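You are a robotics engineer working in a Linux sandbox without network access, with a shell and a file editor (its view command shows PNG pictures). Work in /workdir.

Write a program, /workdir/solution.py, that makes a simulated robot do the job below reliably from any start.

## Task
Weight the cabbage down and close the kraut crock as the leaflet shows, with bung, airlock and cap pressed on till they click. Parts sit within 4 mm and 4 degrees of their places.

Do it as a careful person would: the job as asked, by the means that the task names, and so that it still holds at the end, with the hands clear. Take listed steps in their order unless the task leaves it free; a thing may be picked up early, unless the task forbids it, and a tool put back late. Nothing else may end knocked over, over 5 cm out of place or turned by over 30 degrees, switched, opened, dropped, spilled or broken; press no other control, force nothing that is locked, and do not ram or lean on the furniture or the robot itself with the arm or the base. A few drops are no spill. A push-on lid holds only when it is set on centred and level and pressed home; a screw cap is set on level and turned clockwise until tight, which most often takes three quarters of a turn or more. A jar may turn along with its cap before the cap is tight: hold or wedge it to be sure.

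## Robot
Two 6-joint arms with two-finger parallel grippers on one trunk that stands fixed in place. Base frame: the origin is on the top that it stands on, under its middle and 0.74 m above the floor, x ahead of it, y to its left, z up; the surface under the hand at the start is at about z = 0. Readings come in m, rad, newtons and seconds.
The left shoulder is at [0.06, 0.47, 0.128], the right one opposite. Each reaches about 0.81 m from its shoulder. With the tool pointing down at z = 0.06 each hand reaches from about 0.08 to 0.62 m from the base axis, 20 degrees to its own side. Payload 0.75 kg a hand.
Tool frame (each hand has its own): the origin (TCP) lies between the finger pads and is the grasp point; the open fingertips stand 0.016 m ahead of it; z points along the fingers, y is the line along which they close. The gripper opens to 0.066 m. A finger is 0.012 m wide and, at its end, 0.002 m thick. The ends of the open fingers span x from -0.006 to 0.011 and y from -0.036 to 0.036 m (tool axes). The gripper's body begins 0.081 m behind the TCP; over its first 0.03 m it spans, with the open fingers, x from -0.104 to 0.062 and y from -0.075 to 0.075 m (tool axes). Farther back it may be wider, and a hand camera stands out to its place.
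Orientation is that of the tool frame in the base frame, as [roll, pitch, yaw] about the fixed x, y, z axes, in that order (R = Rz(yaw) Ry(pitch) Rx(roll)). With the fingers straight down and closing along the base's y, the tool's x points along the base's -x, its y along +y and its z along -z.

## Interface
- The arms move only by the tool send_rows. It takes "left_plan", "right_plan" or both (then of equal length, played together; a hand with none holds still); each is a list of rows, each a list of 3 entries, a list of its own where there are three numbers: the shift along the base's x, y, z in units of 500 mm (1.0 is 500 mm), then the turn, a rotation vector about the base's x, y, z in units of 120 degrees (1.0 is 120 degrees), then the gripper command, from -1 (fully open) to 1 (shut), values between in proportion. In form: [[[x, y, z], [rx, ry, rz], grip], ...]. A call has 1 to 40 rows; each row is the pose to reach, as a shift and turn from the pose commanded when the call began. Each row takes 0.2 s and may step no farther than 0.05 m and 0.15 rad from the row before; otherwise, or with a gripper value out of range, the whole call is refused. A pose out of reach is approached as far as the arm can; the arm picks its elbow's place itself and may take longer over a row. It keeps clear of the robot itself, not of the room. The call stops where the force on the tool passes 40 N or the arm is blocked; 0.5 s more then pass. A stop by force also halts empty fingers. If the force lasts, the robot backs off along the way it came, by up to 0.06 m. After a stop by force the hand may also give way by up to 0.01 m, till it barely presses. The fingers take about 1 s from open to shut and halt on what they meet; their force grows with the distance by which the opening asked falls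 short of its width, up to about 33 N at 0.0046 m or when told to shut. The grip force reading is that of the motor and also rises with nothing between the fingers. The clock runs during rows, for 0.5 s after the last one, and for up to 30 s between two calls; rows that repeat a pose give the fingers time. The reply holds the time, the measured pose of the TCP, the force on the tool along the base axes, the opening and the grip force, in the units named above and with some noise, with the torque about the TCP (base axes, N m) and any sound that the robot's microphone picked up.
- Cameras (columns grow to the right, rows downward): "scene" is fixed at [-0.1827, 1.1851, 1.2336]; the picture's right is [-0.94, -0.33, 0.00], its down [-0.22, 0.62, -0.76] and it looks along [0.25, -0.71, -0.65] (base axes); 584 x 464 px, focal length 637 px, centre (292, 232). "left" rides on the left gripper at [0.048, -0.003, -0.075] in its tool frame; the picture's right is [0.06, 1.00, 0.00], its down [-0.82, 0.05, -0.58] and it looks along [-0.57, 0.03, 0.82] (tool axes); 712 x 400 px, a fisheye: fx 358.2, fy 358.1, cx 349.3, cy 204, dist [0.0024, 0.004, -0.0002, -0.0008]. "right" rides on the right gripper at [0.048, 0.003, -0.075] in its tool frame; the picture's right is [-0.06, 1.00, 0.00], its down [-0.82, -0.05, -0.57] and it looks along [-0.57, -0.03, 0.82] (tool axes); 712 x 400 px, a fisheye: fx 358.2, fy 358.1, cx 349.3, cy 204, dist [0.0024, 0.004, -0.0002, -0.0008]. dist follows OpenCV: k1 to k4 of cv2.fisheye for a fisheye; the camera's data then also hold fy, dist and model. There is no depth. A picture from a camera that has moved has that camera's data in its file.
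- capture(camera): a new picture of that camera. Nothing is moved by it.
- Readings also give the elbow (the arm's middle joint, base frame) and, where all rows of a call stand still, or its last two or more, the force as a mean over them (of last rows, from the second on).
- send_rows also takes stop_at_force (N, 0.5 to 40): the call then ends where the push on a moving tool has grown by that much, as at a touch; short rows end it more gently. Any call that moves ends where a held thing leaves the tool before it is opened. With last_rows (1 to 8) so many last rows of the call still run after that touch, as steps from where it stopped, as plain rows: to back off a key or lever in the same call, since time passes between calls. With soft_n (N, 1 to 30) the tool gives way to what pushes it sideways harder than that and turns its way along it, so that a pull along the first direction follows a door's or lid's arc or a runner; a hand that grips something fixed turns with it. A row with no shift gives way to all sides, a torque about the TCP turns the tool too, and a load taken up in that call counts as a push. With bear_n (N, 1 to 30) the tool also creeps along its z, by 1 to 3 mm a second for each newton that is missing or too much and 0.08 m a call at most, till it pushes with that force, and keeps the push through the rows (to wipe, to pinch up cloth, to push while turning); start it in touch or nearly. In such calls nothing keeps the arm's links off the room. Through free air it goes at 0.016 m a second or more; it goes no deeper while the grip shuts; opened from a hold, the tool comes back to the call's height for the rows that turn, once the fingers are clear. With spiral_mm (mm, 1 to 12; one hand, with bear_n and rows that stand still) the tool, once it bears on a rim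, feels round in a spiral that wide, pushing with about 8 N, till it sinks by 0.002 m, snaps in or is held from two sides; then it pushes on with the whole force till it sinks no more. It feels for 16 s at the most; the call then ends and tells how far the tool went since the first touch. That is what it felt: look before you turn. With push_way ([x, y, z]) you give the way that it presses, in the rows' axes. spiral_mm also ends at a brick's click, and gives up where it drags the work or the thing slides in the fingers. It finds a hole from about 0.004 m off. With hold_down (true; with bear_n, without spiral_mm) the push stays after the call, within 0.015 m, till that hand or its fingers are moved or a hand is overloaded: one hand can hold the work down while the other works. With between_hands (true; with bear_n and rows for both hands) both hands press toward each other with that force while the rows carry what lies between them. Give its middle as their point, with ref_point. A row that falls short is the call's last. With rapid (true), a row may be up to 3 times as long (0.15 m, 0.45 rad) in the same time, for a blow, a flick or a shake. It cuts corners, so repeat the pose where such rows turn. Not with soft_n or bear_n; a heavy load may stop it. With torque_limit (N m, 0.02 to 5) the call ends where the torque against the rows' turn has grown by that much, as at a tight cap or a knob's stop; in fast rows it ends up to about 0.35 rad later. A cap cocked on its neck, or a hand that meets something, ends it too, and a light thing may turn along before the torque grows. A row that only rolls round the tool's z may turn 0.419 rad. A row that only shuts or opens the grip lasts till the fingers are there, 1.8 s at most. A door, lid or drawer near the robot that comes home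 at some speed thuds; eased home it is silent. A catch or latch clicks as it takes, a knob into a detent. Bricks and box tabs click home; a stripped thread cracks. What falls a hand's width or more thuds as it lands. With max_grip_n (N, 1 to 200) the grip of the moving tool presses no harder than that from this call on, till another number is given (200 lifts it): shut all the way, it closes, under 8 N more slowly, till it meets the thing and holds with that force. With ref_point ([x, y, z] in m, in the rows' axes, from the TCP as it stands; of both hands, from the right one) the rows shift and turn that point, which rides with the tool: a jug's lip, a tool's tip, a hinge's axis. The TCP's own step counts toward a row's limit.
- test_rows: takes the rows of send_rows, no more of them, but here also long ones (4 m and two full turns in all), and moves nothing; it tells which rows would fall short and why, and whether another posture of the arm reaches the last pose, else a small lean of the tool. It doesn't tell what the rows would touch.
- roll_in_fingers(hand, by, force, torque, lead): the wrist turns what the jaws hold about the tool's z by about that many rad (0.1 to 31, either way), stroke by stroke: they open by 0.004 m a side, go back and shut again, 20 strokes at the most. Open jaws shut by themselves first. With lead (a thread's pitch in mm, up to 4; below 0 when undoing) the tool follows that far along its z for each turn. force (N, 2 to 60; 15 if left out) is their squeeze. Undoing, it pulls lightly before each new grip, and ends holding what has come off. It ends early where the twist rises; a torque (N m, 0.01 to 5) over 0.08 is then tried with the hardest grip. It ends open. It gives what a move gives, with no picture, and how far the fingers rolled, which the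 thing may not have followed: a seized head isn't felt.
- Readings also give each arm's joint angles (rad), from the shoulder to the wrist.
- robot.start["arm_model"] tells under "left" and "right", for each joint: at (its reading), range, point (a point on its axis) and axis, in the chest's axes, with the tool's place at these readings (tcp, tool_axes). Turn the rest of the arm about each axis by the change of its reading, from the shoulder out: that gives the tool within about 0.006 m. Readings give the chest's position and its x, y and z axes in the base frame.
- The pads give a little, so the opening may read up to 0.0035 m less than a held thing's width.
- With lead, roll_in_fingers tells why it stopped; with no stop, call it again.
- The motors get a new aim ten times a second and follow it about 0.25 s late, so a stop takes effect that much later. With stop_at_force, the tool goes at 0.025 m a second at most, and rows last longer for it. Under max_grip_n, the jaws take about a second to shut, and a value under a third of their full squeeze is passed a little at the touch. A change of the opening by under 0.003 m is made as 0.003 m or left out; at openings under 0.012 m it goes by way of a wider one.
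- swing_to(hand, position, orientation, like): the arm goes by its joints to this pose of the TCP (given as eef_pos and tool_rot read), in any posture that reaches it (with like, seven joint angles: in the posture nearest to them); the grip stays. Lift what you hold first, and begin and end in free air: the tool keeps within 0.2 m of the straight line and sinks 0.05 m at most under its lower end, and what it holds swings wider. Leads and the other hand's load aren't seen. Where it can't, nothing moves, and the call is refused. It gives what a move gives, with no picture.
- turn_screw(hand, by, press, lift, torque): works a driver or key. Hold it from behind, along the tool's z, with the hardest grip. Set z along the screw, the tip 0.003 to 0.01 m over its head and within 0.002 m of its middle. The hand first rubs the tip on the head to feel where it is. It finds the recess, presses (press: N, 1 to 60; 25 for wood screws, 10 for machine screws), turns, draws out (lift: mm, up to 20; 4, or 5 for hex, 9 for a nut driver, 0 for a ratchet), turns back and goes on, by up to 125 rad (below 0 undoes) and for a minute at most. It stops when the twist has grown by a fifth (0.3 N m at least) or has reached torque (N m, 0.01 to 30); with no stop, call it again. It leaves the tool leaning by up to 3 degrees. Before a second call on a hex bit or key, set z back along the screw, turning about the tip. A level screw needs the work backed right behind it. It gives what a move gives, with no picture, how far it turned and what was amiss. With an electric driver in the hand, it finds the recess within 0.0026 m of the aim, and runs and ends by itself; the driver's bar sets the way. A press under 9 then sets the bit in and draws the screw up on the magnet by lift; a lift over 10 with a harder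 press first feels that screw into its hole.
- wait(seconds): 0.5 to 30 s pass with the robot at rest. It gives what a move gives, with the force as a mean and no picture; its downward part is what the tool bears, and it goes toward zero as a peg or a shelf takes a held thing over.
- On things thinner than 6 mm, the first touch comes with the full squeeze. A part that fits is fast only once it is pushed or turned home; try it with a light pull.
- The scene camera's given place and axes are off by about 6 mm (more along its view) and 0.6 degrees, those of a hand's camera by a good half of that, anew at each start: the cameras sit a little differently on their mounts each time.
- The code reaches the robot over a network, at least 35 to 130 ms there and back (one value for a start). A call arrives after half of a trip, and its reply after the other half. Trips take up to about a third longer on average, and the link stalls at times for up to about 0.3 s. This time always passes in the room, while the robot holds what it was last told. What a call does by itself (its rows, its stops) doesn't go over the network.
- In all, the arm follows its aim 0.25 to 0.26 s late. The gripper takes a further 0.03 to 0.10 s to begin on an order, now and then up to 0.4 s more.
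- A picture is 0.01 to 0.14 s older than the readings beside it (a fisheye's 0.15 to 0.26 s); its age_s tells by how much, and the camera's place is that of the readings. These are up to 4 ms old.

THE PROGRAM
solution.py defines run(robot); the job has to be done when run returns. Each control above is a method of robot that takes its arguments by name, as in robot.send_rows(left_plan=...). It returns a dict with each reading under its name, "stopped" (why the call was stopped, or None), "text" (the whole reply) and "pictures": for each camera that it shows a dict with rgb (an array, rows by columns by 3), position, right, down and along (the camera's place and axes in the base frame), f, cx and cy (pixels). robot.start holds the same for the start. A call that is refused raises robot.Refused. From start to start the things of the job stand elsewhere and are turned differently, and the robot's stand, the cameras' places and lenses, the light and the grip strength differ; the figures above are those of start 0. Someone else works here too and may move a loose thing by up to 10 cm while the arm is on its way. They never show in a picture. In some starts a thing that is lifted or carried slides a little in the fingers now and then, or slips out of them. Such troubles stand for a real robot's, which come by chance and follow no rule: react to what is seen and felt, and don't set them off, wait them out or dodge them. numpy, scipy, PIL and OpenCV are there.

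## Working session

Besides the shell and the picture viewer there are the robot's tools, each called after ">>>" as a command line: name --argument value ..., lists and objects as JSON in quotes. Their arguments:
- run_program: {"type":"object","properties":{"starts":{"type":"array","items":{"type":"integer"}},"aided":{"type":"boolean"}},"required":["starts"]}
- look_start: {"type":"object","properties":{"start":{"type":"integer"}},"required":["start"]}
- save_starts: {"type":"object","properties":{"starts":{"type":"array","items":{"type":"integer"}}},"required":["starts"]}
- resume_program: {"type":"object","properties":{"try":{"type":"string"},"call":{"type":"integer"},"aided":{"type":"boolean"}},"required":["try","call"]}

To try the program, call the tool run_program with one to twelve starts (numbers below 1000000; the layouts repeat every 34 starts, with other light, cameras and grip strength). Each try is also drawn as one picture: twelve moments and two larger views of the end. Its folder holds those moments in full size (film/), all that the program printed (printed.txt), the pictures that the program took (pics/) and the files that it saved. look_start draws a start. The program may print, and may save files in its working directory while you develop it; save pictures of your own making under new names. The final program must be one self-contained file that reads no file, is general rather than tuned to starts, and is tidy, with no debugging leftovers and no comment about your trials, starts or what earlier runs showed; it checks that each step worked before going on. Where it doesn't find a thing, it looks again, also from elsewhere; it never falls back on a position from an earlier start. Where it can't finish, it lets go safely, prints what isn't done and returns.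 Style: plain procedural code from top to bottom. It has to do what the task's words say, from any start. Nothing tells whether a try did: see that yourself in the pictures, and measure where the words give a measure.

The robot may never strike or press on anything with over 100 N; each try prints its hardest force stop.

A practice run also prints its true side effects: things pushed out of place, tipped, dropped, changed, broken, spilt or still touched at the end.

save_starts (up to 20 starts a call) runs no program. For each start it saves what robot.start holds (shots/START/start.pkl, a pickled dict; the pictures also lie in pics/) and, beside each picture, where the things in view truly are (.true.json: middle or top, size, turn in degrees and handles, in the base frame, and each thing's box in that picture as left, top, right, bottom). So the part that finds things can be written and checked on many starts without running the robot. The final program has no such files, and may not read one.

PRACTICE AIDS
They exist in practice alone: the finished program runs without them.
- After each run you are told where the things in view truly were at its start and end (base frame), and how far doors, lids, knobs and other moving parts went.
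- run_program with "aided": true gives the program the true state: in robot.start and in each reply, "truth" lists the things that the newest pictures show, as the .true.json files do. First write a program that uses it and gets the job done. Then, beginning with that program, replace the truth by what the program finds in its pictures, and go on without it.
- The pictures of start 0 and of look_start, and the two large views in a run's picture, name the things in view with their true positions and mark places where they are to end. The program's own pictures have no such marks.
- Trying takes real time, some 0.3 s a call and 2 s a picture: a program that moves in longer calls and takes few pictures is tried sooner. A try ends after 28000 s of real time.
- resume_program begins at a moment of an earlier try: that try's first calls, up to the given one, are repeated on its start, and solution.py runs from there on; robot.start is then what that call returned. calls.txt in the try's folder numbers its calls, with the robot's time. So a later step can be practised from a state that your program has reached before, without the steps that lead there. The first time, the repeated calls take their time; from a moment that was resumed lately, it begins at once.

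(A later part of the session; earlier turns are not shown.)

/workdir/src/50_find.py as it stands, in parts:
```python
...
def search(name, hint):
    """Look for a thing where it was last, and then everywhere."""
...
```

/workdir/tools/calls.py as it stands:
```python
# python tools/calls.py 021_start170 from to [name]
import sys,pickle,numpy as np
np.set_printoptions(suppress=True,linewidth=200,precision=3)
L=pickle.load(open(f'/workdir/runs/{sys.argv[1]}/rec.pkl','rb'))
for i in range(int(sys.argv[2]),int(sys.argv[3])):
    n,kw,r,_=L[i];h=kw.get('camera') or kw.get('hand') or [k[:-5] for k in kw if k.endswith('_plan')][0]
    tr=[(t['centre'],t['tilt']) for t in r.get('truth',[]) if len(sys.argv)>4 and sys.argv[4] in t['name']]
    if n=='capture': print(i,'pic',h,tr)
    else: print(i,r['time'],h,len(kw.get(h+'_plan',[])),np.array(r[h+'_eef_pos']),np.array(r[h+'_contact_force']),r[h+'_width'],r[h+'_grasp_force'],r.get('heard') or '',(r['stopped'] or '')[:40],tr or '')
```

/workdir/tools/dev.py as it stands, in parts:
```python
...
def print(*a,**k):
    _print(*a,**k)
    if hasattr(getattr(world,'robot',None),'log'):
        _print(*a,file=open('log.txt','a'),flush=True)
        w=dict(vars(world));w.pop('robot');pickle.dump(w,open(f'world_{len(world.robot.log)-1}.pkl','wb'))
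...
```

```bash
cd /workdir && grep -h -A1 "gauge" runs/023_start*/log.txt runs/021_start*/log.txt | grep -v '^--' | python -c "
import sys,re
L=sys.stdin.read().split('\n');import collections
D=collections.defaultdict(list)
for a,b in zip(L,L[1:]):
    if 'gauge' in a and 'TRUTH' in b:
        n=b.split('TRUTH')[1].split('[')[0].strip().rstrip(' 12');m=re.search(r\"gauge \[(.*?)\] \[(.*?)\]\",a)
        if m: D[n,m.group(1).count(',')+1].append(round(float(m.group(2).split()[0])))
for k in sorted(D): print(k,sorted(D[k]))
"; sed -n 1,60p runs/023_start224/log.txt | cut -c1-230
```

```text
[37 81s]   find follower [(3.08, [0.77, 0.76, 0.7, 0.69, 0.54], [174.0, 52.0, -0.0], 0)]
[37 92s]   find lid [(3.6, [0.71, 0.73, 0.72, 0.73, 0.69], [178.0, -305.0, 0.0], 0)]
[37 103s]   find gasket [(2.36, [0.63, 0.62, 0.62, 0.66, 0.39], [401.0, 64.0, 16.0], 0), (0.85, [0.33, 0.2, 0.42, 0.42, 0.35], [179.0, -307.0, 13.0], 0)]
[37 118s]   find cap [(1.05, [0.56, 0.34, 0.45, 0.47, 0.2], [296.0, -272.0, -0.0], 0), (0.25, [0.43, 0.2, 0.2, 0.2, 0.2], [555.0, -185.0, 0.0], 0)]
[37 142s]   find weight 1 [(2.46, [0.52, 0.61, 0.58, 0.42, 0.58], [455.0, 263.0, -0.0], 0), (2.36, [0.52, 0.48, 0.49, 0.46, 0.75], [223.0, 273.0, -0.0], 0)]
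[37 159s]   find weight 2 [(2.36, [0.52, 0.48, 0.49, 0.46, 0.75], [222.0, 273.0, -0.0], 0), (0.41, [0.2, 0.2, 0.2, 0.2, 0.2], [421.0, 88.0, 0.0], 0)]
[37 165s]   find crock [(2.03, [0.59, 0.5, 0.58, 0.55, 0.51], [277.0, -100.0, -0.0], 0)]
[37 179s]   find float [(3.74, [0.82, 0.84, 0.8, 0.84, 0.72], [288.0, -345.0, -0.0], 0), (0.74, [0.37, 0.34, 0.2, 0.2, 0.35], [387.0, -214.0, 11.0], 90)]
[37 193s]   find block [(3.54, [0.84, 0.69, 0.8, 0.8, 0.77], [402.0, -266.0, 0.0], 0)]
[37 203s]   find cabbage 1 [(1.45, [0.35, 0.39, 0.39, 0.38, 0.46], [301.0, 461.0, 0.0], 0), (0.96, [0.33, 0.34, 0.41, 0.4, 0.2], [494.0, 446.0, -0.0], 0)]
[37 214s]   find cabbage 2 [(0.97, [0.34, 0.34, 0.41, 0.4, 0.2], [494.0, 446.0, -0.0], 0), (0.2, [0.2, 0.2, 0.2, 0.2, 0.37], [181.0, -322.0, -0.0], 0)]
[37 228s]   find tamper [(2.83, [0.74, 0.79, 0.81, 0.9], [474.0, -623.0, 0.0], 1), (0.69, [0.53, 0.2, 0.2, 0.2], [166.0, 67.0, 0.0], 0)]
[37 240s]   find salt box [(1.86, [0.61, 0.57, 0.51, 0.68], [295.0, -653.0, -0.0], 0), (0.24, [0.2, 0.2], [404.0, 786.0, 0.0], 0)]
[37 315s]   find leaflet [(2.62, [0.87, 0.8, 0.86], [611.0, -227.0, 0.0], 1), (1.12, [0.2, 0.39, 0.35, 0.67, 0.2], [269.0, -91.0, -1.0], 2)]
[37 321s]   find rest [(2.24, [0.65, 0.57, 0.55, 0.66, 0.61], [398.0, 65.0, 0.0], 1), (0.38, [0.39, 0.2, 0.2, 0.2, 0.38], [327.0, 67.0, 0.0], 0)]
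[37 323s]   find bung [(2.6, [0.52, 0.59, 0.61, 0.73, 0.6], [418.0, -181.0, -0.0], 0)]
[37 326s]   find airlock [(2.56, [0.58, 0.53, 0.5, 0.54, 0.52], [433.0, -380.0, 17.0], 90)]
[53 371s]   find cap [(1.56, [0.55, 0.61, 0.38, 0.46, 0.49], [295.0, -272.0, 0.0], 0), (0.1, [0.2, 0.2, 0.2, 0.2, 0.33], [467.0, -353.0, 0.0], 0)]
[80 454s] == follower 2.4533 None
[80 454s]    right lean 7.4236 7.5 [ 1.4  0.7  1.3  0.   1.1 -0.2] [ 1.   0.2  1.7  0.1  1.1 -0.6]
[88 467s] gripped follower 0.0147 33.6 [ 0.4  0.5  0.  -0.7 -4.9 -2.5]
[90 470s]     gauge ['right'] [55.1 50.7] [ 0.4 -0.1 -0.3  2.3  1.9 -3.6] ['follower']
[90 470s]    TRUTH follower [0.178, 0.051, 0.042] [0.02, 0.065] tilt 1 yaw -90.0 | est [175.9  50.2  21. ] tilt 1.1
[93 480s]     gauge ['right'] [56.9 51.6] [ 0.  -0.  -0.  -0.7 -0.6 -0.6] ['follower']
[93 480s]    TRUTH follower [0.28, -0.1, 0.156] [0.133, 0.178] tilt 1 yaw -90.0 | est [ 277.6 -100.1  134.6] tilt 0.3
placing the follower: the crock is not where it was
[108 562s]   find crock [(0.22, [0.2], [400.0, -262.0, 30.0], 0), (0.09, [0.2, 0.2], [528.0, -214.0, 16.0], 0)]
[129 635s]   find crock [(0.26, [0.2, 0.2, 0.2, 0.2, 0.55], [276.0, -101.0, 0.0], 0), (0.02, [0.2, 0.2, 0.2], [460.0, 454.0, 16.0], 0)]
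[151 767s]   find crock [(0.08, [0.2, 0.2], [432.0, -262.0, 132.0], 0), (-0.05, [0.2, 0.2, 0.2, 0.2, 0.2], [272.0, -110.0, 0.0], 0)]
placing the follower: the crock is nowhere to be seen
[166 865s]   find crock [(0.11, [0.2], [524.0, -150.0, 16.0], 0), (0.04, [0.2, 0.2], [540.0, -230.0, 0.0], 0)]
[186 920s]   find crock [(0.32, [0.2, 0.2, 0.2, 0.2, 0.59], [277.0, -101.0, 0.0], 0), (0.08, [0.2, 0.2, 0.2], [296.0, 466.0, 0.0], 0)]
[208 1053s]   find crock [(0.07, [0.2, 0.2], [532.0, -230.0, 16.0], 0), (-0.1, [0.2, 0.2, 0.2, 0.2], [516.0, -138.0, 16.0], 0)]
placing the follower: the crock is nowhere to be seen
[220 1132s]   find crock [(0.08, [0.2], [408.0, -234.0, 132.0], 0), (0.04, [0.2, 0.2], [516.0, -106.0, 0.0], 0)]
[240 1198s]   find crock [(0.15, [0.2], [384.0, 442.0, 132.0], 0), (0.13, [0.2], [76.0, 414.0, 75.0], 0)]
[260 1294s]   find crock [(0.08, [0.2, 0.2], [84.0, 726.0, 0.0], 0), (0.04, [0.2, 0.2], [144.0, 54.0, 132.0], 0)]
placing the follower: the crock is nowhere to be seen
[273 1367s]   find crock [(0.22, [], [172.0, -262.0, 16.0], 0), (0.09, [0.2], [552.0, -222.0, 16.0], 0)]
[294 1426s]   find crock [(0.13, [0.2, 0.2], [464.0, 446.0, 30.0], 0), (-0.0, [0.2, 0.2, 0.2, 0.2], [292.0, 450.0, 0.0], 0)]
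[313 1528s]   find crock [(0.13, [0.2], [200.0, 746.0, 30.0], 0), (0.11, [0.2], [104.0, 682.0, 0.0], 0)]
placing the follower: the crock is nowhere to be seen
[325 1602s]   find crock [(0.07, [0.2, 0.2], [544.0, -214.0, 16.0], 0), (0.04, [0.2, 0.2], [552.0, -290.0, 16.0], 0)]
[345 1654s]   find crock [(0.28, [0.2, 0.2, 0.2, 0.2, 0.62], [277.0, -101.0, 0.0], 0), (-0.08, [0.2, 0.2, 0.2, 0.2], [296.0, 462.0, 0.0], 0)]
[367 1796s]   find crock [(0.14, [0.2], [476.0, -106.0, 132.0], 0), (-0.13, [0.2, 0.2, 0.2, 0.2, 0.2], [272.0, -98.0, 0.0], 0)]
placing the follower: the crock is nowhere to be seen
[381 1895s]   find crock [(0.09, [0.2, 0.2], [404.0, -254.0, 30.0], 0), (-0.13, [0.2, 0.4, 0.2], [421.0, -238.0, 171.0], 160)]
[401 1967s]   find crock [(0.11, [0.2, 0.2], [476.0, 434.0, 0.0], 0), (0.09, [0.2, 0.2], [368.0, -194.0, 132.0], 0)]
[420 2075s]   find crock [(0.09, [0.2, 0.2], [368.0, -194.0, 132.0], 0), (-0.05, [0.2, 0.2, 0.2], [188.0, 422.0, 75.0], 0)]
placing the follower: the crock is nowhere to be seen
[432 2153s]   find crock [(0.16, [], [220.0, -314.0, 0.0], 0), (0.1, [0.2], [200.0, -190.0, 0.0], 0)]
[452 2221s]   find crock [(0.14, [0.2], [560.0, 730.0, 16.0], 0), (-0.07, [0.2, 0.2, 0.2, 0.2], [480.0, 434.0, 0.0], 0)]
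[472 2344s]   find crock [(-0.03, [0.2, 0.2, 0.2], [184.0, 322.0, 0.0], 0), (-0.15, [0.2, 0.2, 0.2, 0.2, 0.2], [292.0, 454.0, 0.0], 0)]
placing the follower: the crock is nowhere to be seen
[486 2438s]   find crock [(0.1, [0.2], [432.0, -170.0, 0.0], 0), (0.09, [0.2], [360.0, -174.0, 75.0], 0)]
[506 2504s]   find crock [(0.25, [0.2, 0.2, 0.2, 0.34, 0.47], [271.0, -111.0, 15.0], 1), (0.11, [0.2, 0.2], [492.0, 674.0, 75.0], 0)]
[525 2619s]   find crock [(0.18, [0.2, 0.2, 0.2, 0.2, 0.53], [271.0, -106.0, 16.0], 1), (-0.09, [0.2, 0.2, 0.2, 0.2], [448.0, -210.0, 0.0], 0)]
placing the follower: the crock is nowhere to be seen
[541 2723s]   find crock [(0.06, [0.2], [564.0, -202.0, 0.0], 0), (0.06, [0.2], [140.0, 278.0, 16.0], 0)]
[561 2796s]   find crock [(0.07, [0.2, 0.2, 0.2], [480.0, 442.0, 0.0], 0), (0.05, [0.2, 0.2, 0.2], [300.0, 466.0, 0.0], 0)]Traceback (most recent call last):
  File "<string>", line 8, in <module>
    if m: D[n,m.group(1).count(',')+1].append(round(float(m.group(2).split()[0])))
                                                    ~~~~~^^^^^^^^^^^^^^^^^^^^^^^
ValueError: could not convert string to float: 'np.float64(0.58),'
```

```bash
cd /workdir && grep -A30 "== airlock" runs/023_start228/log.txt | cut -c1-230; echo; grep -A60 "== gasket" runs/023_start232/log.txt | cut -c1-230 | head -90
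```

```text
[287 807s] == airlock 3.8419 None
[287 807s]    right lean 30.4524 60.0 [0.3 0.5 1.7 0.7 0.8 1.5] [ 0.9  0.1  1.9  1.2  1.1 -1.8]
[295 819s] gripped airlock 0.0333 32.6 [-1.4 -0.  -1.3 -2.3  0.3  0.4]
[297 822s]     gauge ['right'] [50.5 44.9] [ 0.3  0.1 -0.8  0.5 14.8  0.6] ['airlock']
[297 822s]    TRUTH airlock [0.476, -0.23, 0.041] [0.022, 0.059] tilt 90 yaw 165.0 | est [ 479.9 -168.2   39.8] tilt 90.3
[302 839s]     gauge ['left', 'right'] [43.8 37.7] [-0.2 -0.6  1.7 -3.6  1.2 -5.8] ['bung', 'crock', 'airlock']
[302 839s]    TRUTH airlock [0.198, -0.035, 0.247] [0.206, 0.288] tilt 179 yaw -57.0 | est [199.  -31.5 181.5] tilt 0.6
[303 840s] aligned [-0.3  0.3 28.3  1.1  0.8  2.6]
[304 841s]       lower 0 [-0.7 -0.2 27.   1.3  0.4  3. ] [1.6 0.9 4. ] 0.0333 None
[305 842s]       lower 0 [-0.   0.  24.5  1.4  0.5  2.4] [2.3 1.4 3.5] 0.0333 None
[306 843s]       lower 0 [-0.3  0.2 22.3  1.3  1.1  3.6] [2.2 1.4 4.7] 0.0333 None
[307 844s]       lower 0 [-0.2  0.2 19.8  1.4  1.2  3.9] [1.6 0.6 5.2] 0.0333 None
[308 845s]       lower 0 [ 0.6 -0.4 15.6 -2.3  0.6 -2.8] [4.  2.2 3.3] 0.0333 None
[309 847s]       lower 0 [ 0.3  0.4 13.1  2.8 -1.2 -6.4] [3.2 1.2 3.9] 0.0333 None
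[310 848s]       lower 0 [-0.7 -0.3 10.1 -2.7  2.7  1.5] [-1.3  0.   3.6] 0.0333 None
[311 849s]       lower 0 [-0.   0.1  8.3  0.3  0.4 -0.3] [2.6 0.8 3.7] 0.0333 None
[312 850s]       lower 0 [ 0.1  0.6  6.2  0.5  0.3 -3. ] [2.1 0.8 4.6] 0.0333 None
[313 851s]       lower 0 [-0.7 -0.2  4.   0.6  0.4 -2.6] [1.6 0.9 5. ] 0.0333 None
[314 852s]       lower 0 [-0.9 -0.3  1.7  0.6  1.  -1.4] [1.6 0.3 4.8] 0.0333 None
[315 853s]       lower 0 [ 0.  -0.7 -0.8 -1.2  0.2 -0. ] [1.  0.6 4.6] 0.0333 None
[316 854s]       lower 0 [ 0.3 -0.  -2.6  0.6  1.5  1.2] [0.3 0.  3.8] 0.0333 None
[317 857s]       lower 0 [ 0.1  1.  -2.9  5.4  3.3 -0.7] [1.4 0.  7.1] 0.0333 None
[318 859s]       lower 3 [ 0.   1.3 -3.   6.   1.6 -1.1] [ 1.1 -1.3  9.5] 0.0333 None
[319 862s]       lower 6 [ 0.   1.6 -3.1  8.3  1.3 -3.8] [ 3.2  1.2 11.6] 0.0333 None
[320 865s]       lower 9 [-0.1  1.7 -3.1  9.9  2.6  0.2] [ 1.8  2.9 12.8] 0.0333 None
[321 868s]       lower 12 [-0.   1.7 -3.1 10.3  1.7 -1.6] [ 0.4  1.3 13.7] 0.0333 None
[322 871s]       lower 15 [-0.1  1.7 -3.2 10.3  1.7 -1.6] [-1.4 -0.8 15.4] 0.0333 None
[323 873s]       lower 18 [-0.1  1.7 -3.2 10.3  1.7 -1.6] [-0.8 -1.5 17. ] 0.0333 None
[324 876s]       lower 21 [-0.   1.6 -3.2  8.   1.9  0.1] [-0.4  0.  19.2] 0.0333 None
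[325 879s]       lower 24 [ 0.   1.7 -3.3  8.4  1.  -1.6] [ 0.8  0.3 21.3] 0.0333 None
[326 882s]       lower 27 [ 0.   1.6 -3.8  6.1 -1.6 -1.2] [ 1.4  0.5 21.6] 0.0333 None

[183 592s] == gasket 2.8872 None
[183 592s]    left lean 0.1747 0.0001 [-0.6  0.1  2.1  0.   0.9 -1.9] [-1.   0.   1.8  0.   1.3 -1.6]
[195 615s] gripped gasket 0.007 30.4 [ 0.7  0.7 -0.6 -4.6  1.   1. ]
[197 619s]     gauge ['left'] [79.9 75.3] [ -1.7   0.1  -0.6   4.3  -4.6 -21.3] ['gasket']
[197 619s]    TRUTH gasket [0.414, 0.275, 0.044] [0.042, 0.046] tilt 0 yaw -78.0 | est [412.4 274.1  42. ] tilt 0.4
placing the gasket: the left arm was stopped: stopped in row 28 (left hand): the held thing left the tool; the commanded pose is now the measured one
[211 675s]   find gasket [(2.78, [0.78, 0.76, 0.77, 0.8], [286.0, 102.0, 130.0], 6), (1.56, [0.2, 0.2, 0.54, 0.56], [285.0, 102.0, 131.0], 3)]
[212 692s] == gasket 3.7539 None
[212 692s]    left lean 5.8657 0.0001 [-0.9  0.3  1.4  0.1  1.4  0.2] [-1.1  0.1  1.7  0.   1.3 -2.2]
[221 709s] gripped gasket 0.0082 29.8 [-0.  -0.7 -0.7  0.3 -1.5 -2.6]
[223 712s]     gauge ['left'] [76.2 70.7] [-0.7 -0.1 -0.3  3.9 -5.  -9.2] ['gasket']
[223 712s]    TRUTH gasket [0.287, 0.103, 0.157] [0.148, 0.166] tilt 6 yaw -151.0 | est [284.6 102.6 154.9] tilt 5.5
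[229 731s]     gauge ['right', 'left'] [84.3 79.7] [ -1.    0.1  -0.1  -3.5   2.1 -12.1] ['crock', 'gasket']
[229 731s]    TRUTH gasket [0.279, 0.1, 0.152] [0.15, 0.155] tilt 0 yaw -29.0 | est [277.4  99.4 150.6] tilt 0.4
[231 734s] aligned [ 0.1 -0.7  4.4 -2.6  3.6  2.3]
[232 736s]       lower 0 [ 0.6 -0.7  1.7 -3.  -6.7 -2.6] [ 2.1 -2.6  3.6] 0.0082 None
[233 737s]       lower 0 [-0.3 -0.5 -0.2 -0.1  2.  -2.7] [-0.9  2.8  1.2] 0.0082 None
[239 744s] seated? gasket 2 [-0.3 -0.1  0.1] 0.1085
[239 744s]    TRUTH gasket [0.28, 0.1, 0.124] [0.122, 0.126] tilt 0 yaw -30.0 | est [277.8  99.3 122.5] tilt 0.1
[239 745s] == lid 2.7867 None
[239 745s]    right lean 22.4719 22.5 [ 1.   0.2  2.1  0.4  1.  -2.1] [ 1.2  0.7  0.9  0.   1.2 -0.1]
[250 765s] gripped lid 0.0413 29.9 [ 0.1  0.7 -0.3  3.   3.9 -2. ]
[252 768s]     gauge ['right'] [59.1 54.1] [ 0.2 -0.1 -0.7 -0.5 -4.2 -2.1] ['lid']
[252 768s]    TRUTH lid [0.163, -0.156, 0.042] [0.022, 0.062] tilt 1 yaw -102.0 | est [ 160.5 -157.1   23.4] tilt 1.4
[257 785s]     gauge ['left', 'right'] [65.3 59.9] [ 0.1  0.2 -0.4  5.9  4.   1.6] ['crock', 'lid']
[257 785s]    TRUTH lid [0.279, 0.1, 0.155] [0.136, 0.174] tilt 0 yaw 172.0 | est [276.9  99.  137.5] tilt 0.3
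[262 793s] aligned [ -0.7  -1.9   2.8 -14.    6.9   2.3]
[263 796s]       lower 0 [-0.1 -0.5  0.3  4.1 -0.1 -3.6] [ 8.2 15.7  7.9] 0.0413 None
[264 800s]       lower 0 [-0.  -0.4  0.2 10.5 -3.9 -5.8] [ -7.6 -17.4   1.8] 0.0413 None
[265 804s]       lower 3 [-0.  -0.3  0.2 10.5 -3.9 -5.8] [ -6.6 -16.4   5.2] 0.0413 None
[266 808s]       lower 6 [ 0.1 -0.3  0.1  6.6 -2.8 -5.1] [ -7.9 -18.5   7.5] 0.0413 None
[267 812s]       lower 9 [ 0.1 -0.2  0.1  8.6 -3.3 -6. ] [ 1.9  3.9 19.6] 0.0413 None
[273 826s] seated? lid 2 [ 0.4 -0.3  0.3] 0.1883
[273 826s]    TRUTH lid [0.28, 0.1, 0.138] [0.119, 0.156] tilt 0 yaw 173.0 | est [278.4  99.1 119.9] tilt 0.2
[273 827s] == bung 4.3036 None
[273 827s]    right lean 22.4823 22.5 [ 0.9  0.3  2.  -0.4  1.1 -1. ] [ 1.3  0.7  0.8 -0.2  1.3 -2.6]
[286 841s] gripped bung 0.0246 29.7 [ 0.1 -0.5 -0.4 -2.3  3.8  2.9]
[288 845s]     gauge ['right'] [20.  15.  -1.  16.6 12.9 21.3 -1.  16.3 -1.  -1.  -1.  -1.  -1.  -1.  -1.  -1.  -1.  -1.  -1.  -1. ] [  -5.    -0.6   -3.     7.7 -229.3  -44. ] ['bung']
[288 845s]    TRUTH bung [0.339, -0.254, 0.043] [0.029, 0.057] tilt 0 yaw 137.0 | est [ 334.3 -249.8   29.6] tilt 13.2
[293 862s]     gauge ['left', 'right'] [31. 25.] [ 0.2 -0.  -0.2 -1.9  3.4 -2.4] ['lid', 'crock', 'bung']
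[293 862s]    TRUTH bung [0.278, 0.101, 0.186] [0.169, 0.204] tilt 13 yaw -69.0 | est [275.7  97.2 173.1] tilt 0.6
[297 867s] aligned [-0.5 -0.5 20.  -1.5 -3.4  2.3]
[298 868s]       lower 0 [-0.   0.5 17.2  1.9  4.7  2. ] [-1.3 -4.   1.3] 0.0304 None
[299 869s]       lower 0 [ 0.9  0.7 17.1  2.8  0.   2.5] [4.1 6.  3.8] 0.0304 None
[300 870s]       lower 3 [ 1.1  0.5 13.6  1.1 -1.2  0.3] [ 7.8 12.5  6.3] 0.0304 None
[301 872s]       lower 1 [ 1.2  0.8 13.6  3.4 -2.3  1.3] [ 7.4 11.6  6.4] 0.0304 None
[302 875s]       lower 4 [ 1.3  1.  13.6  6.7 -3.2  0.3] [6.3 9.8 8.4] 0.0304 None
[303 877s]       lower 7 [ 1.2  1.  13.5  8.8 -3.5  1.9] [5.4 7.6 7.9] 0.0304 None
[304 879s]       lower 10 [ 1.1  0.7 13.4  6.9 -4.   0.8] [3.8 7.3 8.7] 0.0304 None
[305 881s]       lower 13 [ 0.9 -0.5 13.   2.3 -2.4  3.5] [-1.6 -3.6  7.3] 0.0304 None
[306 883s]       lower 16 [ 0.9 -0.5 12.9  1.4 -2.6  3.4] [-6.1 -9.9 10.1] 0.0304 None
[309 887s]     gauge ['left', 'right'] [43.6 46.8] [  5.    0.3   3.6  28.  240.8  -7.1] ['bung']
[309 887s]    TRUTH bung [0.281, 0.104, 0.181] [0.163, 0.199] tilt 15 yaw -70.0 | est [278.1 105.4 167.7] tilt 13.9
[314 905s]     gauge ['left', 'right'] [58.9 54.2] [ 0.4  0.5  0.3 -9.1 13.9 -4.2] ['lid', 'crock', 'bung']
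[314 905s]    TRUTH bung [0.28, 0.101, 0.172] [0.158, 0.187] tilt 1 yaw -131.0 | est [278.5  99.6 158.6] tilt 0.9
[319 910s] aligned [ 0.8  0.7 18.8  2.9 -0.9 -0.6]
[320 911s]       lower 0 [ 0.4  1.  14.4  4.8 -2.1  1.9] [ 8.7 27.9  7.1] 0.0296 None
[321 912s]       lower 0 [ 0.5  0.5 10.7  4.7 -2.3  0.7] [ 2.8 10.5 -1.4] 0.0296 None
[322 913s]       lower 0 [ 0.3 -0.1 10.7  2.8 -0.1 -0.5] [ 6.5 20.2  6.5] 0.0296 None
[323 915s]       lower 3 [-0.4 -1.   4.5 -5.4  2.   0.3] [-1.  -3.2 -2.9] 0.0296 None
[324 918s]       lower 1 [-0.3 -0.4  0.8 -3.3  2.3 -0.3] [ 8.9 26.6  7.4] 0.0296 None
[325 920s]       lower 0 [-0.1 -0.   0.9  2.  -1.1  0.9] [ 9.2 25.1  7.5] 0.0296 None
[326 923s]       lower 3 [-0.1  0.1  0.8  7.3 -3.   2.6] [ 3.4 11.5  6.1] 0.0296 None
[327 925s]       lower 6 [-0.  -0.   0.7  2.8 -3.4 -4.3] [ 4.7 13.5 11.7] 0.0296 None
[328 928s]       lower 9 [ 0.2  0.1  0.6  2.1 -3.9 -2.7] [ 4.1 13.7 13.4] 0.0296 None
[329 931s]       lower 12 [ 0.1  0.1  0.5  7.5 -3.2 -2.4] [-0.4 -0.3 10.3] 0.0296 None
[330 933s]       lower 15 [-0.2 -0.7  0.5  3.5 -1.4 -3.4] [ -4.3 -12.7   5. ] 0.0296 None
[331 936s]       lower 18 [-0.2 -0.8  0.4 -0.5  1.9 -2.2] [ -5.  -14.4   4.9] 0.0296 None
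```

```bash
cd /workdir && awk '/\[331 936s\]/{f=1} f' runs/023_start232/log.txt | cut -c1-200 | head -75; python tools/calls.py 023_start232 296 420 "lid" | grep "(\[" | cut -c1-170 | awk 'NR%2==0' | head -40
```

```text
[331 936s]       lower 18 [-0.2 -0.8  0.4 -0.5  1.9 -2.2] [ -5.  -14.4   4.9] 0.0296 None
[332 939s]       lower 21 [-0.  -0.7  0.3  0.7  0.4 -1.1] [-1.1 -1.  13.7] 0.0296 None
[333 941s]       lower 24 [ 0.1 -0.8  0.3  0.7  0.4 -1. ] [-0.3 -1.7 14.9] 0.0296 None
[334 944s]       lower 27 [ 0.  -0.6  0.4  1.4  1.  -0.7] [-3.1 -9.4 14.8] 0.0296 None
[335 946s]       lower 30 [ 0.1 -0.3 -0.7  4.  -0.6  2.1] [ 3.9 14.8 25.6] 0.0296 snap
[341 954s] seated? bung 2 [-0.  -0.3 -0. ] 0.0499
[341 954s]    TRUTH bung [0.28, 0.1, 0.156] [0.142, 0.17] tilt 0 yaw -137.0 | est [278.2  99.  142.3] tilt 0.0
[341 958s] == airlock 4.4882 None
[341 958s]    right lean 22.7348 67.5 [ 1.1  0.5  1.5 -0.5  1.1  1.7] [ 1.5  0.5  1.4 -1.3  0.9 -1.5]
[351 975s] gripped airlock 0.0331 29.6 [ 0.2 -0.8 -1.4 -2.8  0.8 -2.4]
[353 978s]     gauge ['right'] [69.  64.4] [-0.6  0.1 -0.7 -0.1 -4.2 -1.1] ['airlock']
[353 978s]    TRUTH airlock [0.375, -0.09, 0.043] [0.026, 0.061] tilt 90 yaw 73.0 | est [ 410.8 -105.9   43.2] tilt 90.3
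[358 998s]     gauge ['left', 'right'] [50.3 43.5] [-1.  -0.2  0.9 -0.4  0.3  1.7] ['bung', 'crock', 'airlock']
[358 998s]    TRUTH airlock [0.28, 0.098, 0.228] [0.186, 0.269] tilt 1 yaw -151.0 | est [278.4  98.1 183.7] tilt 0.5
[360 1001s] aligned [-0.1 -0.5 28.3  3.2  1.5 -4.5]
[361 1002s]       lower 0 [-0.5 -0.6 25.6 -1.6  2.6  0.3] [-0.9  4.2  2.6] 0.0331 None
[362 1003s]       lower 0 [-0.  -1.2 22.5 -5.3  0.7  4.5] [-0.5  3.8  3.7] 0.0331 None
[363 1004s]       lower 0 [ 0.7 -1.4 21.5  1.7 -1.6 -2. ] [0.3 2.8 4.6] 0.0331 None
[364 1005s]       lower 0 [ 0.6 -1.2 18.6 -3.4 -0.8 -0.2] [-0.9 -7.3  0.4] 0.0331 None
[365 1006s]       lower 0 [ 0.9 -0.6 16.8 -1.7 -1.1 -2.2] [-0.1 -1.6  3.8] 0.0331 None
[366 1008s]       lower 0 [ 0.8  0.5 14.  -1.7 -1.1 -1. ] [-1.  -0.4  3. ] 0.0331 None
[367 1009s]       lower 0 [ 0.4  0.6 13.5  0.1 -2.5 -1.9] [0.3 3.2 3.4] 0.0331 None
[368 1011s]       lower 3 [-0.1  0.3 10.4 -1.9  0.   3.4] [1.  5.6 3.8] 0.0331 None
[369 1013s]       lower 1 [ 0.   0.6  8.9  1.3 -0.7  3.2] [-1.   2.6  4.6] 0.0331 None
[370 1016s]       lower 0 [-0.1  0.2  7.3  1.3 -0.7  3.4] [-0.5  3.   3.3] 0.0331 None
[371 1018s]       lower 0 [-0.2  0.2  4.5  2.3  1.   5.4] [0.8 4.7 4.3] 0.0331 None
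[372 1020s]       lower 0 [ 0.1  0.5  0.8  4.   2.7 -2.7] [ 0.4 -3.4  3.4] 0.0331 None
[373 1023s]       lower 0 [ 0.   0.4 -0.2  2.6  1.9 -3.3] [0.  2.7 4.7] 0.0331 None
[374 1026s]       lower 3 [ 0.3  0.7 -1.9  2.8 -4.6  2.8] [0.4 2.5 7. ] 0.0331 None
[375 1029s]       lower 1 [ 0.4  0.7 -1.8  2.1 -7.3  1.2] [-1.1  2.1  7. ] 0.0331 None
[376 1032s]       lower 4 [ 0.4  0.7 -2.   3.4 -6.6  1.9] [-1.   0.3  8.3] 0.0331 None
[377 1034s]       lower 7 [ 0.4  0.7 -2.1  3.4 -6.6  2. ] [-0.2  2.5  9.8] 0.0331 None
[378 1037s]       lower 10 [ 0.5  0.9 -2.3  1.9 -7.3  5.3] [-0.8  6.2 12.7] 0.0331 None
[379 1040s]       lower 13 [ 0.6  0.9 -2.5  6.4 -9.6  3. ] [ 1.3  2.1 13.5] 0.0331 None
[380 1043s]       lower 16 [ 0.6  0.8 -2.6  5.7 -9.9  3.2] [ 0.3 -4.2 15.5] 0.0331 None
[381 1046s]       lower 19 [ 1.   0.7 -3.1  5.5 -5.5  2.7] [-0.4 -6.7 13.8] 0.0331 snap
[387 1056s] seated? airlock 2 [-0.4 -0.4 -0.2] 0.4224
[387 1056s]    TRUTH airlock [0.28, 0.1, 0.189] [0.148, 0.23] tilt 0 yaw -150.0 | est [278.   98.8 147.8] tilt 0.4
[387 1057s] == float 3.8194 None
[387 1057s]    right lean 37.2743 37.5 [ 0.5  0.3  1.9  0.8  1.1 -2.1] [ 1.2  0.4  1.   0.1  1.1 -0.2]
[398 1075s] gripped float 0.0207 29.7 [-0.3  0.7 -0.1  2.6  1.1 -0.3]
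[400 1078s]     gauge ['right'] [86.3 81.6] [-0.3 -0.  -0.3  0.1  7.4 -0.6] ['float']
[400 1078s]    TRUTH float [0.34, -0.176, 0.041] [0.024, 0.057] tilt 1 yaw 76.0 | est [ 337.4 -176.8   24.2] tilt 1.4
[404 1089s]     gauge ['left', 'right'] [78.1 72.5] [-0.2  0.1 -0.1 -1.7  4.7  3.4] ['airlock', 'crock', 'float']
[404 1089s]    TRUTH float [0.278, 0.097, 0.26] [0.243, 0.277] tilt 2 yaw 30.0 | est [276.3  96.8 243.9] tilt 0.4
[409 1095s] aligned [ 0.1 -0.3 16.2 -6.  -0.8  0.1]
[410 1096s]       lower 0 [ 0.4  1.4  5.2 -8.1  2.8  1. ] [ 7.7 17.2  6.5] 0.0207 None
[411 1097s]       lower 0 [ 0.9  1.3 -7.  -7.   3.1  1.6] [ 7.7 20.3  5.5] 0.0207 None
[425 1154s] seated? float 2 [-1.5  4.1 -0.8] 4.2551
[425 1154s]    TRUTH float [0.278, 0.1, 0.211] [0.193, 0.228] tilt 3 yaw 38.0 | est [276.7 103.1 189.6] tilt 4.3
[425 1154s] == float inf None
placing the float: no way to grip the float is free
[427 1160s] == float inf None
placing the float: no way to grip the float is free
[427 1161s] == float inf None
placing the float: no way to grip the float is free
[427 1161s] == float inf None
placing the float: no way to grip the float is free
[427 1162s] == float inf None
placing the float: no way to grip the float is free
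[427 1162s] == float inf None
placing the float: no way to grip the float is free
[427 1162s] == float inf None
placing the float: no way to grip the float is free
[427 1163s] == float inf None
placing the float: no way to grip the float is free
[427 1163s] == float inf None
placing the float: no way to grip the float is free
Stopped: placing the float did not work out. Not done: float, cap.
297 662.5 right 2 [0.281 0.091 0.197] [-1.5 -2.1  2.1] 0.0304 30.1   [([0.28, 0.1, 0.138], 0)]
299 664.8 right 3 [0.283 0.092 0.194] [4.1 6.  3.8] 0.0304 29.4   [([0.28, 0.1, 0.138], 0)]
301 667.2 right 3 [0.283 0.093 0.19 ] [ 7.4 11.6  6.4] 0.0304 29.8   [([0.28, 0.1, 0.138], 0)]
303 669.5 right 3 [0.283 0.093 0.19 ] [5.4 7.6 7.9] 0.0304 29.6   [([0.28, 0.1, 0.138], 0)]
305 671.8 right 3 [0.283 0.091 0.19 ] [-1.6 -3.6  7.3] 0.0304 30.3   [([0.28, 0.1, 0.138], 0)]
307 674.2 right 3 [0.283 0.092 0.202] [ -9.5 -16.3  -6.1] 0.0304 30.1   [([0.28, 0.1, 0.138], 0)]
309 pic right [([0.28, 0.1, 0.138], 0)]
311 690.3 right 34 [0.271 0.094 0.203] [0.  1.8 3. ] 0.0304 30.3   [([0.28, 0.1, 0.138], 0)]
313 pic left [([0.28, 0.1, 0.138], 0)]
315 692.8 right 2 [0.272 0.096 0.191] [ 2.7  9.1 -0.3] 0.0304 30.0   [([0.28, 0.1, 0.138], 0)]
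317 694.8 right 2 [0.271 0.095 0.197] [-2.9 -7.8 -6.5] 0.0304 30.1   [([0.28, 0.1, 0.138], 0)]
319 696.7 right 2 [0.272 0.096 0.194] [ 8.3 27.2  8. ] 0.0304 30.2   [([0.28, 0.1, 0.138], 0)]
321 699.0 right 3 [0.272 0.096 0.186] [ 2.8 10.5 -1.4] 0.0296 29.7   [([0.28, 0.1, 0.138], 0)]
323 701.4 right 3 [0.271 0.095 0.18 ] [-1.  -3.2 -2.9] 0.0296 29.9   [([0.28, 0.1, 0.138], 0)]
325 703.7 right 3 [0.271 0.095 0.176] [ 9.2 25.1  7.5] 0.0296 30.1   [([0.28, 0.1, 0.138], 0)]
327 706.0 right 3 [0.271 0.095 0.176] [ 4.7 13.5 11.7] 0.0296 29.7   [([0.28, 0.1, 0.138], 0)]
329 708.3 right 3 [0.271 0.095 0.176] [-0.4 -0.3 10.3] 0.0296 30.1   [([0.28, 0.1, 0.138], 0)]
331 710.6 right 3 [0.271 0.095 0.176] [ -5.  -14.4   4.9] 0.0296 29.5   [([0.28, 0.1, 0.138], 0)]
333 713.0 right 3 [0.272 0.095 0.175] [-0.3 -1.7 14.9] 0.0296 30.2   [([0.28, 0.1, 0.138], 0)]
335 715.3 right 3 [0.272 0.095 0.174] [ 3.9 14.8 25.6] 0.0296 30.0 snap  [([0.28, 0.1, 0.138], 0)]
337 717.8 right 4 [0.271 0.095 0.175] [-3.6 -7.  -1.2] 0.0398 0.0   [([0.28, 0.1, 0.138], 0)]
339 721.1 right 4 [0.271 0.095 0.208] [ -7.2 -21.5  -8.3] 0.0655 0.1   [([0.28, 0.1, 0.138], 0)]
341 pic right [([0.28, 0.1, 0.138], 0)]
343 738.4 right 26 [ 0.345 -0.077  0.069] [-0.5  2.5  4.1] 0.0655 0.1   [([0.28, 0.1, 0.138], 0)]
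345 pic right [([0.28, 0.1, 0.138], 0)]
347 pic right [([0.28, 0.1, 0.138], 0)]
349 743.4 right 3 [ 0.362 -0.085  0.023] [0.8 1.6 3.8] 0.0449 0.1   [([0.28, 0.1, 0.138], 0)]
351 745.9 right 4 [ 0.361 -0.086  0.021] [-3.1 -4.4  3.3] 0.0331 29.6   [([0.28, 0.1, 0.138], 0)]
353 pic right [([0.28, 0.1, 0.138], 0)]
355 761.8 right 21 [0.276 0.091 0.243] [-0.8  2.3  5.3] 0.0331 29.8   [([0.28, 0.1, 0.138], 0)]
357 pic left [([0.28, 0.1, 0.138], 0)]
359 764.8 right 3 [0.276 0.092 0.23 ] [0.  1.9 4.8] 0.0331 30.4   [([0.28, 0.1, 0.138], 0)]
361 767.0 right 3 [0.275 0.092 0.226] [-0.9  4.2  2.6] 0.0331 30.3   [([0.28, 0.1, 0.138], 0)]
363 769.3 right 3 [0.276 0.091 0.222] [0.3 2.8 4.6] 0.0331 30.6   [([0.28, 0.1, 0.138], 0)]
365 771.6 right 3 [0.277 0.092 0.217] [-0.1 -1.6  3.8] 0.0331 30.3   [([0.28, 0.1, 0.138], 0)]
367 773.9 right 3 [0.276 0.093 0.213] [0.3 3.2 3.4] 0.0331 29.6   [([0.28, 0.1, 0.138], 0)]
369 776.3 right 3 [0.276 0.093 0.209] [-1.   2.6  4.6] 0.0331 29.7   [([0.28, 0.1, 0.138], 0)]
371 778.6 right 3 [0.276 0.093 0.205] [0.8 4.7 4.3] 0.0331 29.9   [([0.28, 0.1, 0.138], 0)]
373 781.0 right 3 [0.276 0.093 0.2  ] [0.  2.7 4.7] 0.0331 30.2   [([0.28, 0.1, 0.138], 0)]
375 783.3 right 3 [0.276 0.093 0.198] [-1.1  2.1  7. ] 0.0331 30.1   [([0.28, 0.1, 0.138], 0)]
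```

```bash
cd /workdir && python tools/calls.py 023_start232 399 426 "lid" | cut -c1-170; python tools/calls.py 023_start228 322 334 "airlock" | cut -c1-200; grep -E "find airlock" runs/023_start228/log.txt | cut -c1-250; grep -E "find airlock" runs/02[13]_start*/log.txt | cut -c6-200
```

```text
399 820.6 right 5 [ 0.345 -0.177  0.067] [-0.5  0.8 -7.3] 0.0207 29.9   [([0.28, 0.1, 0.138], 0)]
400 pic right [([0.28, 0.1, 0.138], 0)]
401 828.7 right 33 [0.274 0.092 0.297] [2.  3.6 4.8] 0.0207 30.1   [([0.28, 0.1, 0.138], 0)]
402 829.9 right 3 [0.275 0.093 0.286] [1.1 3.5 3.1] 0.0207 29.8   [([0.28, 0.1, 0.138], 0)]
403 pic left [([0.28, 0.1, 0.138], 0)]
404 pic right [([0.28, 0.1, 0.138], 0)]
405 831.6 right 3 [0.276 0.094 0.276] [0.5 0.6 1.4] 0.0207 30.2   [([0.28, 0.1, 0.138], 0)]
406 832.6 right 2 [0.276 0.094 0.276] [ -7.  -13.4  -8. ] 0.0207 30.2   [([0.28, 0.1, 0.138], 0)]
407 833.6 right 2 [0.276 0.094 0.276] [-3.8 -8.7 -2.7] 0.0207 29.6   [([0.28, 0.1, 0.138], 0)]
408 834.5 right 2 [0.277 0.094 0.275] [-3.4 -8.8 -2.1] 0.0207 29.7   [([0.28, 0.1, 0.138], 0)]
409 835.6 right 2 [0.277 0.095 0.273] [ -7.1 -15.9  -7.7] 0.0207 30.1   [([0.28, 0.1, 0.138], 0)]
410 836.8 right 3 [0.277 0.097 0.262] [ 7.7 17.2  6.5] 0.0207 29.8   [([0.28, 0.1, 0.138], 0)]
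411 837.9 right 3 [0.278 0.097 0.249] [ 7.7 20.3  5.5] 0.0207 30.2   [([0.28, 0.1, 0.138], 0)]
412 838.9 right 2 [0.278 0.098 0.249] [ 6.  17.6  7.9] 0.0207 29.4   [([0.28, 0.1, 0.138], 0)]
413 845.1 right 4 [0.278 0.097 0.249] [2.5 9.1 2. ] 0.0211 0.0   [([0.28, 0.1, 0.138], 0)]
414 846.6 right 5 [0.278 0.097 0.27 ] [ -9.8 -19.9 -14.7] 0.0211 0.1   [([0.28, 0.098, 0.159], 1)]
415 852.8 right 4 [0.278 0.098 0.269] [-3.7 -8.1 -8.2] 0.0215 0.1   [([0.281, 0.099, 0.158], 1)]
416 pic left [([0.281, 0.099, 0.158], 1)]
417 pic right [([0.281, 0.099, 0.158], 1)]
418 860.0 left 29 [0.283 0.471 0.374] [ 2.4  0.4 -5. ] 0.0659 0.1   [([0.28, 0.099, 0.157], 1)]
419 867.2 right 33 [ 0.175 -0.085  0.324] [-0.7  8.6  2.8] 0.0659 0.1   [([0.282, 0.094, 0.142], 3)]
420 869.2 right 7 [ 0.163 -0.094  0.321] [-1.3  9.1  1.3] 0.0659 0.0   [([0.282, 0.094, 0.142], 3)]
421 pic right [([0.282, 0.094, 0.142], 3)]
422 877.4 right 36 [ 0.205 -0.142  0.208] [-2.4 -5.8 -3.7] 0.0659 0.0   [([0.282, 0.094, 0.142], 3)]
423 882.7 right 24 [ 0.225 -0.11   0.275] [-4.4 -2.1 -2.3] 0.0659 0.1   [([0.282, 0.094, 0.142], 3)]
424 887.5 right 21 [ 0.271 -0.114  0.328] [-6.4 -5.2 -2.7] 0.0659 0.0   [([0.282, 0.094, 0.142], 3)]
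425 pic right [([0.282, 0.094, 0.142], 3)]
322 643.2 right 3 [ 0.205 -0.036  0.222] [-1.4 -0.8 15.4] 0.0333 33.3   [([0.198, -0.036, 0.211], 180), ([0.358, -0.358, 0.007], 0)]
323 644.4 right 3 [ 0.205 -0.036  0.222] [-0.8 -1.5 17. ] 0.0333 33.0   [([0.198, -0.036, 0.211], 180), ([0.358, -0.358, 0.007], 0)]
324 645.5 right 3 [ 0.205 -0.036  0.222] [-0.4  0.  19.2] 0.0333 33.5   [([0.198, -0.036, 0.211], 180), ([0.358, -0.358, 0.007], 0)]
325 646.7 right 3 [ 0.205 -0.036  0.222] [ 0.8  0.3 21.3] 0.0333 32.7   [([0.198, -0.036, 0.211], 180), ([0.358, -0.358, 0.007], 0)]
326 647.9 right 3 [ 0.205 -0.035  0.222] [ 1.4  0.5 21.6] 0.0333 33.0   [([0.198, -0.036, 0.211], 180), ([0.358, -0.358, 0.007], 0)]
327 649.0 right 3 [ 0.205 -0.035  0.221] [-3.7  0.2 22.4] 0.0333 32.8   [([0.198, -0.036, 0.211], 180), ([0.358, -0.358, 0.007], 0)]
328 650.2 right 3 [ 0.205 -0.035  0.221] [-1.   2.2 24.8] 0.0333 32.4   [([0.198, -0.036, 0.211], 180), ([0.358, -0.358, 0.007], 0)]
329 651.4 right 3 [ 0.205 -0.035  0.22 ] [-2.2  3.  24.9] 0.0333 32.9   [([0.198, -0.036, 0.211], 180), ([0.358, -0.358, 0.007], 0)]
330 652.6 right 3 [ 0.205 -0.035  0.219] [-0.5  3.2 27. ] 0.0333 32.7   [([0.198, -0.036, 0.211], 180), ([0.358, -0.358, 0.007], 0)]
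331 653.8 right 3 [ 0.205 -0.036  0.219] [-0.1  3.1 26.2] 0.0333 32.8   [([0.198, -0.036, 0.211], 180), ([0.358, -0.358, 0.007], 0)]
332 654.9 right 3 [ 0.205 -0.035  0.215] [-0.9  5.6 26.8] 0.0329 33.0   [([0.198, -0.036, 0.211], 180), ([0.358, -0.358, 0.007], 0)]
333 656.9 right 7 [ 0.205 -0.038  0.254] [-1.   0.9 -6.9] 0.0329 32.7   [([0.199, -0.038, 0.249], 179), ([0.358, -0.358, 0.007], 0)]
[38 294s]   find airlock [(1.99, [0.33, 0.37, 0.53, 0.33, 0.49], [485.0, -169.0, 17.0], 90)]
021_start170/log.txt:[37 295s]   find airlock 0 [(np.float64(2.18), [0.5, 0.42, 0.51, 0.49, 0.53], [426.0, -170.0]), (np.float64(1.97), [0.45, 0.4, 0.42, 0.45, 0.51], [523.0, -123.0])]
021_start173/log.txt:[37 287s]   find airlock 0 [(np.float64(2.32), [0.5, 0.42, 0.53, 0.56, 0.45], [38.0, -148.0]), (np.float64(1.48), [0.36, 0.36, 0.35, 0.35, 0.2], [138.0, -122.0])]
021_start175/log.txt:[37 283s]   find airlock 0 [(np.float64(2.51), [0.5, 0.52, 0.47, 0.53, 0.44], [230.0, -508.0])]
021_start177/log.txt:[38 322s]   find airlock 0 [(np.float64(2.16), [0.41, 0.44, 0.42, 0.42, 0.58], [405.0, -335.0]), (np.float64(1.08), [0.2, 0.2, 0.2, 0.2, 0.39], [348.0, -396.0])]
021_start178/log.txt:[37 279s]   find airlock 0 [(np.float64(2.33), [0.43, 0.5, 0.48, 0.41, 0.49], [242.0, -336.0])]
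021_start180/log.txt:[37 287s]   find airlock 0 [(np.float64(2.42), [0.58, 0.48, 0.53, 0.57, 0.49], [437.0, -280.0]), (np.float64(1.51), [0.41, 0.38, 0.2, 0.35, 0.39], [356.0, -346.0])]
021_start181/log.txt:[37 223s]   find airlock 0 [(np.float64(1.97), [0.44, 0.4, 0.38, 0.51, 0.48], [234.0, -372.0]), (np.float64(0.76), [0.2, 0.2, 0.2, 0.2, 0.2], [252.0, -281.0])]
021_start182/log.txt:[37 279s]   find airlock 0 [(np.float64(2.48), [0.58, 0.51, 0.58, 0.46, 0.51], [457.0, -16.0])]
021_start183/log.txt:[37 273s]   find airlock 0 [(np.float64(2.42), [0.51, 0.56, 0.47, 0.55, 0.54], [476.0, -16.0]), (np.float64(2.09), [0.48, 0.5, 0.61, 0.36, 0.34], [404.0, -95.0])]
021_start184/log.txt:[37 255s]   find airlock 0 [(np.float64(2.68), [0.51, 0.54, 0.55, 0.52, 0.68], [481.0, -217.0]), (np.float64(1.71), [0.37, 0.38, 0.35, 0.39, 0.34], [463.0, -319.0])]
021_start185/log.txt:[37 292s]   find airlock 0 [(np.float64(2.89), [0.57, 0.63, 0.57, 0.67, 0.62], [464.0, -91.0])]
021_start186/log.txt:[37 280s]   find airlock 0 [(np.float64(2.59), [0.57, 0.49, 0.55, 0.52, 0.54], [454.0, -236.0])]
023_start221/log.txt:[37 286s]   find airlock [(2.3, [0.48, 0.56, 0.5, 0.49, 0.58], [407.0, 21.0, 17.0], 90), (1.59, [0.2, 0.46, 0.2, 0.56, 0.48], [476.0, -60.0, 17.0], 90)]
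023_start222/log.txt:[37 305s]   find airlock [(2.37, [0.45, 0.51, 0.5, 0.42, 0.55], [295.0, -556.0, 17.0], 90)]
023_start223/log.txt:[37 318s]   find airlock [(2.01, [0.47, 0.38, 0.5, 0.49, 0.45], [458.0, -71.0, 17.0], 90)]
023_start224/log.txt:[37 326s]   find airlock [(2.56, [0.58, 0.53, 0.5, 0.54, 0.52], [433.0, -380.0, 17.0], 90)]
023_start225/log.txt:[37 282s]   find airlock [(2.47, [0.5, 0.49, 0.54, 0.5, 0.6], [360.0, -49.0, 17.0], 90)]
023_start226/log.txt:[37 312s]   find airlock [(1.86, [0.45, 0.4, 0.44, 0.43, 0.38], [434.0, -408.0, 17.0], 90), (1.1, [0.36, 0.2, 0.2, 0.37, 0.2], [536.0, -391.0, 17.0], 90)]
023_start227/log.txt:[38 341s]   find airlock [(2.55, [0.52, 0.46, 0.45, 0.57, 0.64], [200.0, -315.0, 17.0], 90)]
023_start228/log.txt:[38 294s]   find airlock [(1.99, [0.33, 0.37, 0.53, 0.33, 0.49], [485.0, -169.0, 17.0], 90)]
023_start229/log.txt:[37 310s]   find airlock [(2.4, [0.57, 0.55, 0.53, 0.45, 0.54], [380.0, -382.0, 17.0], 90), (1.94, [0.43, 0.43, 0.47, 0.38, 0.47], [484.0, -371.0, 17.0], 90)]
023_start230/log.txt:[37 295s]   find airlock [(2.13, [0.44, 0.46, 0.41, 0.34, 0.45], [467.0, -296.0, 17.0], 90)]
023_start231/log.txt:[38 333s]   find airlock [(2.73, [0.56, 0.63, 0.51, 0.59, 0.62], [481.0, -283.0, 17.0], 90), (1.8, [0.4, 0.46, 0.45, 0.2, 0.46], [401.0, -350.0, 17.0], 90)]
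023_start232/log.txt:[37 279s]   find airlock [(2.18, [0.49, 0.56, 0.53, 0.41, 0.47], [413.0, -105.0, 17.0], 90), (1.62, [0.37, 0.35, 0.37, 0.2, 0.62], [316.0, -68.0, 17.0], 90)]
```

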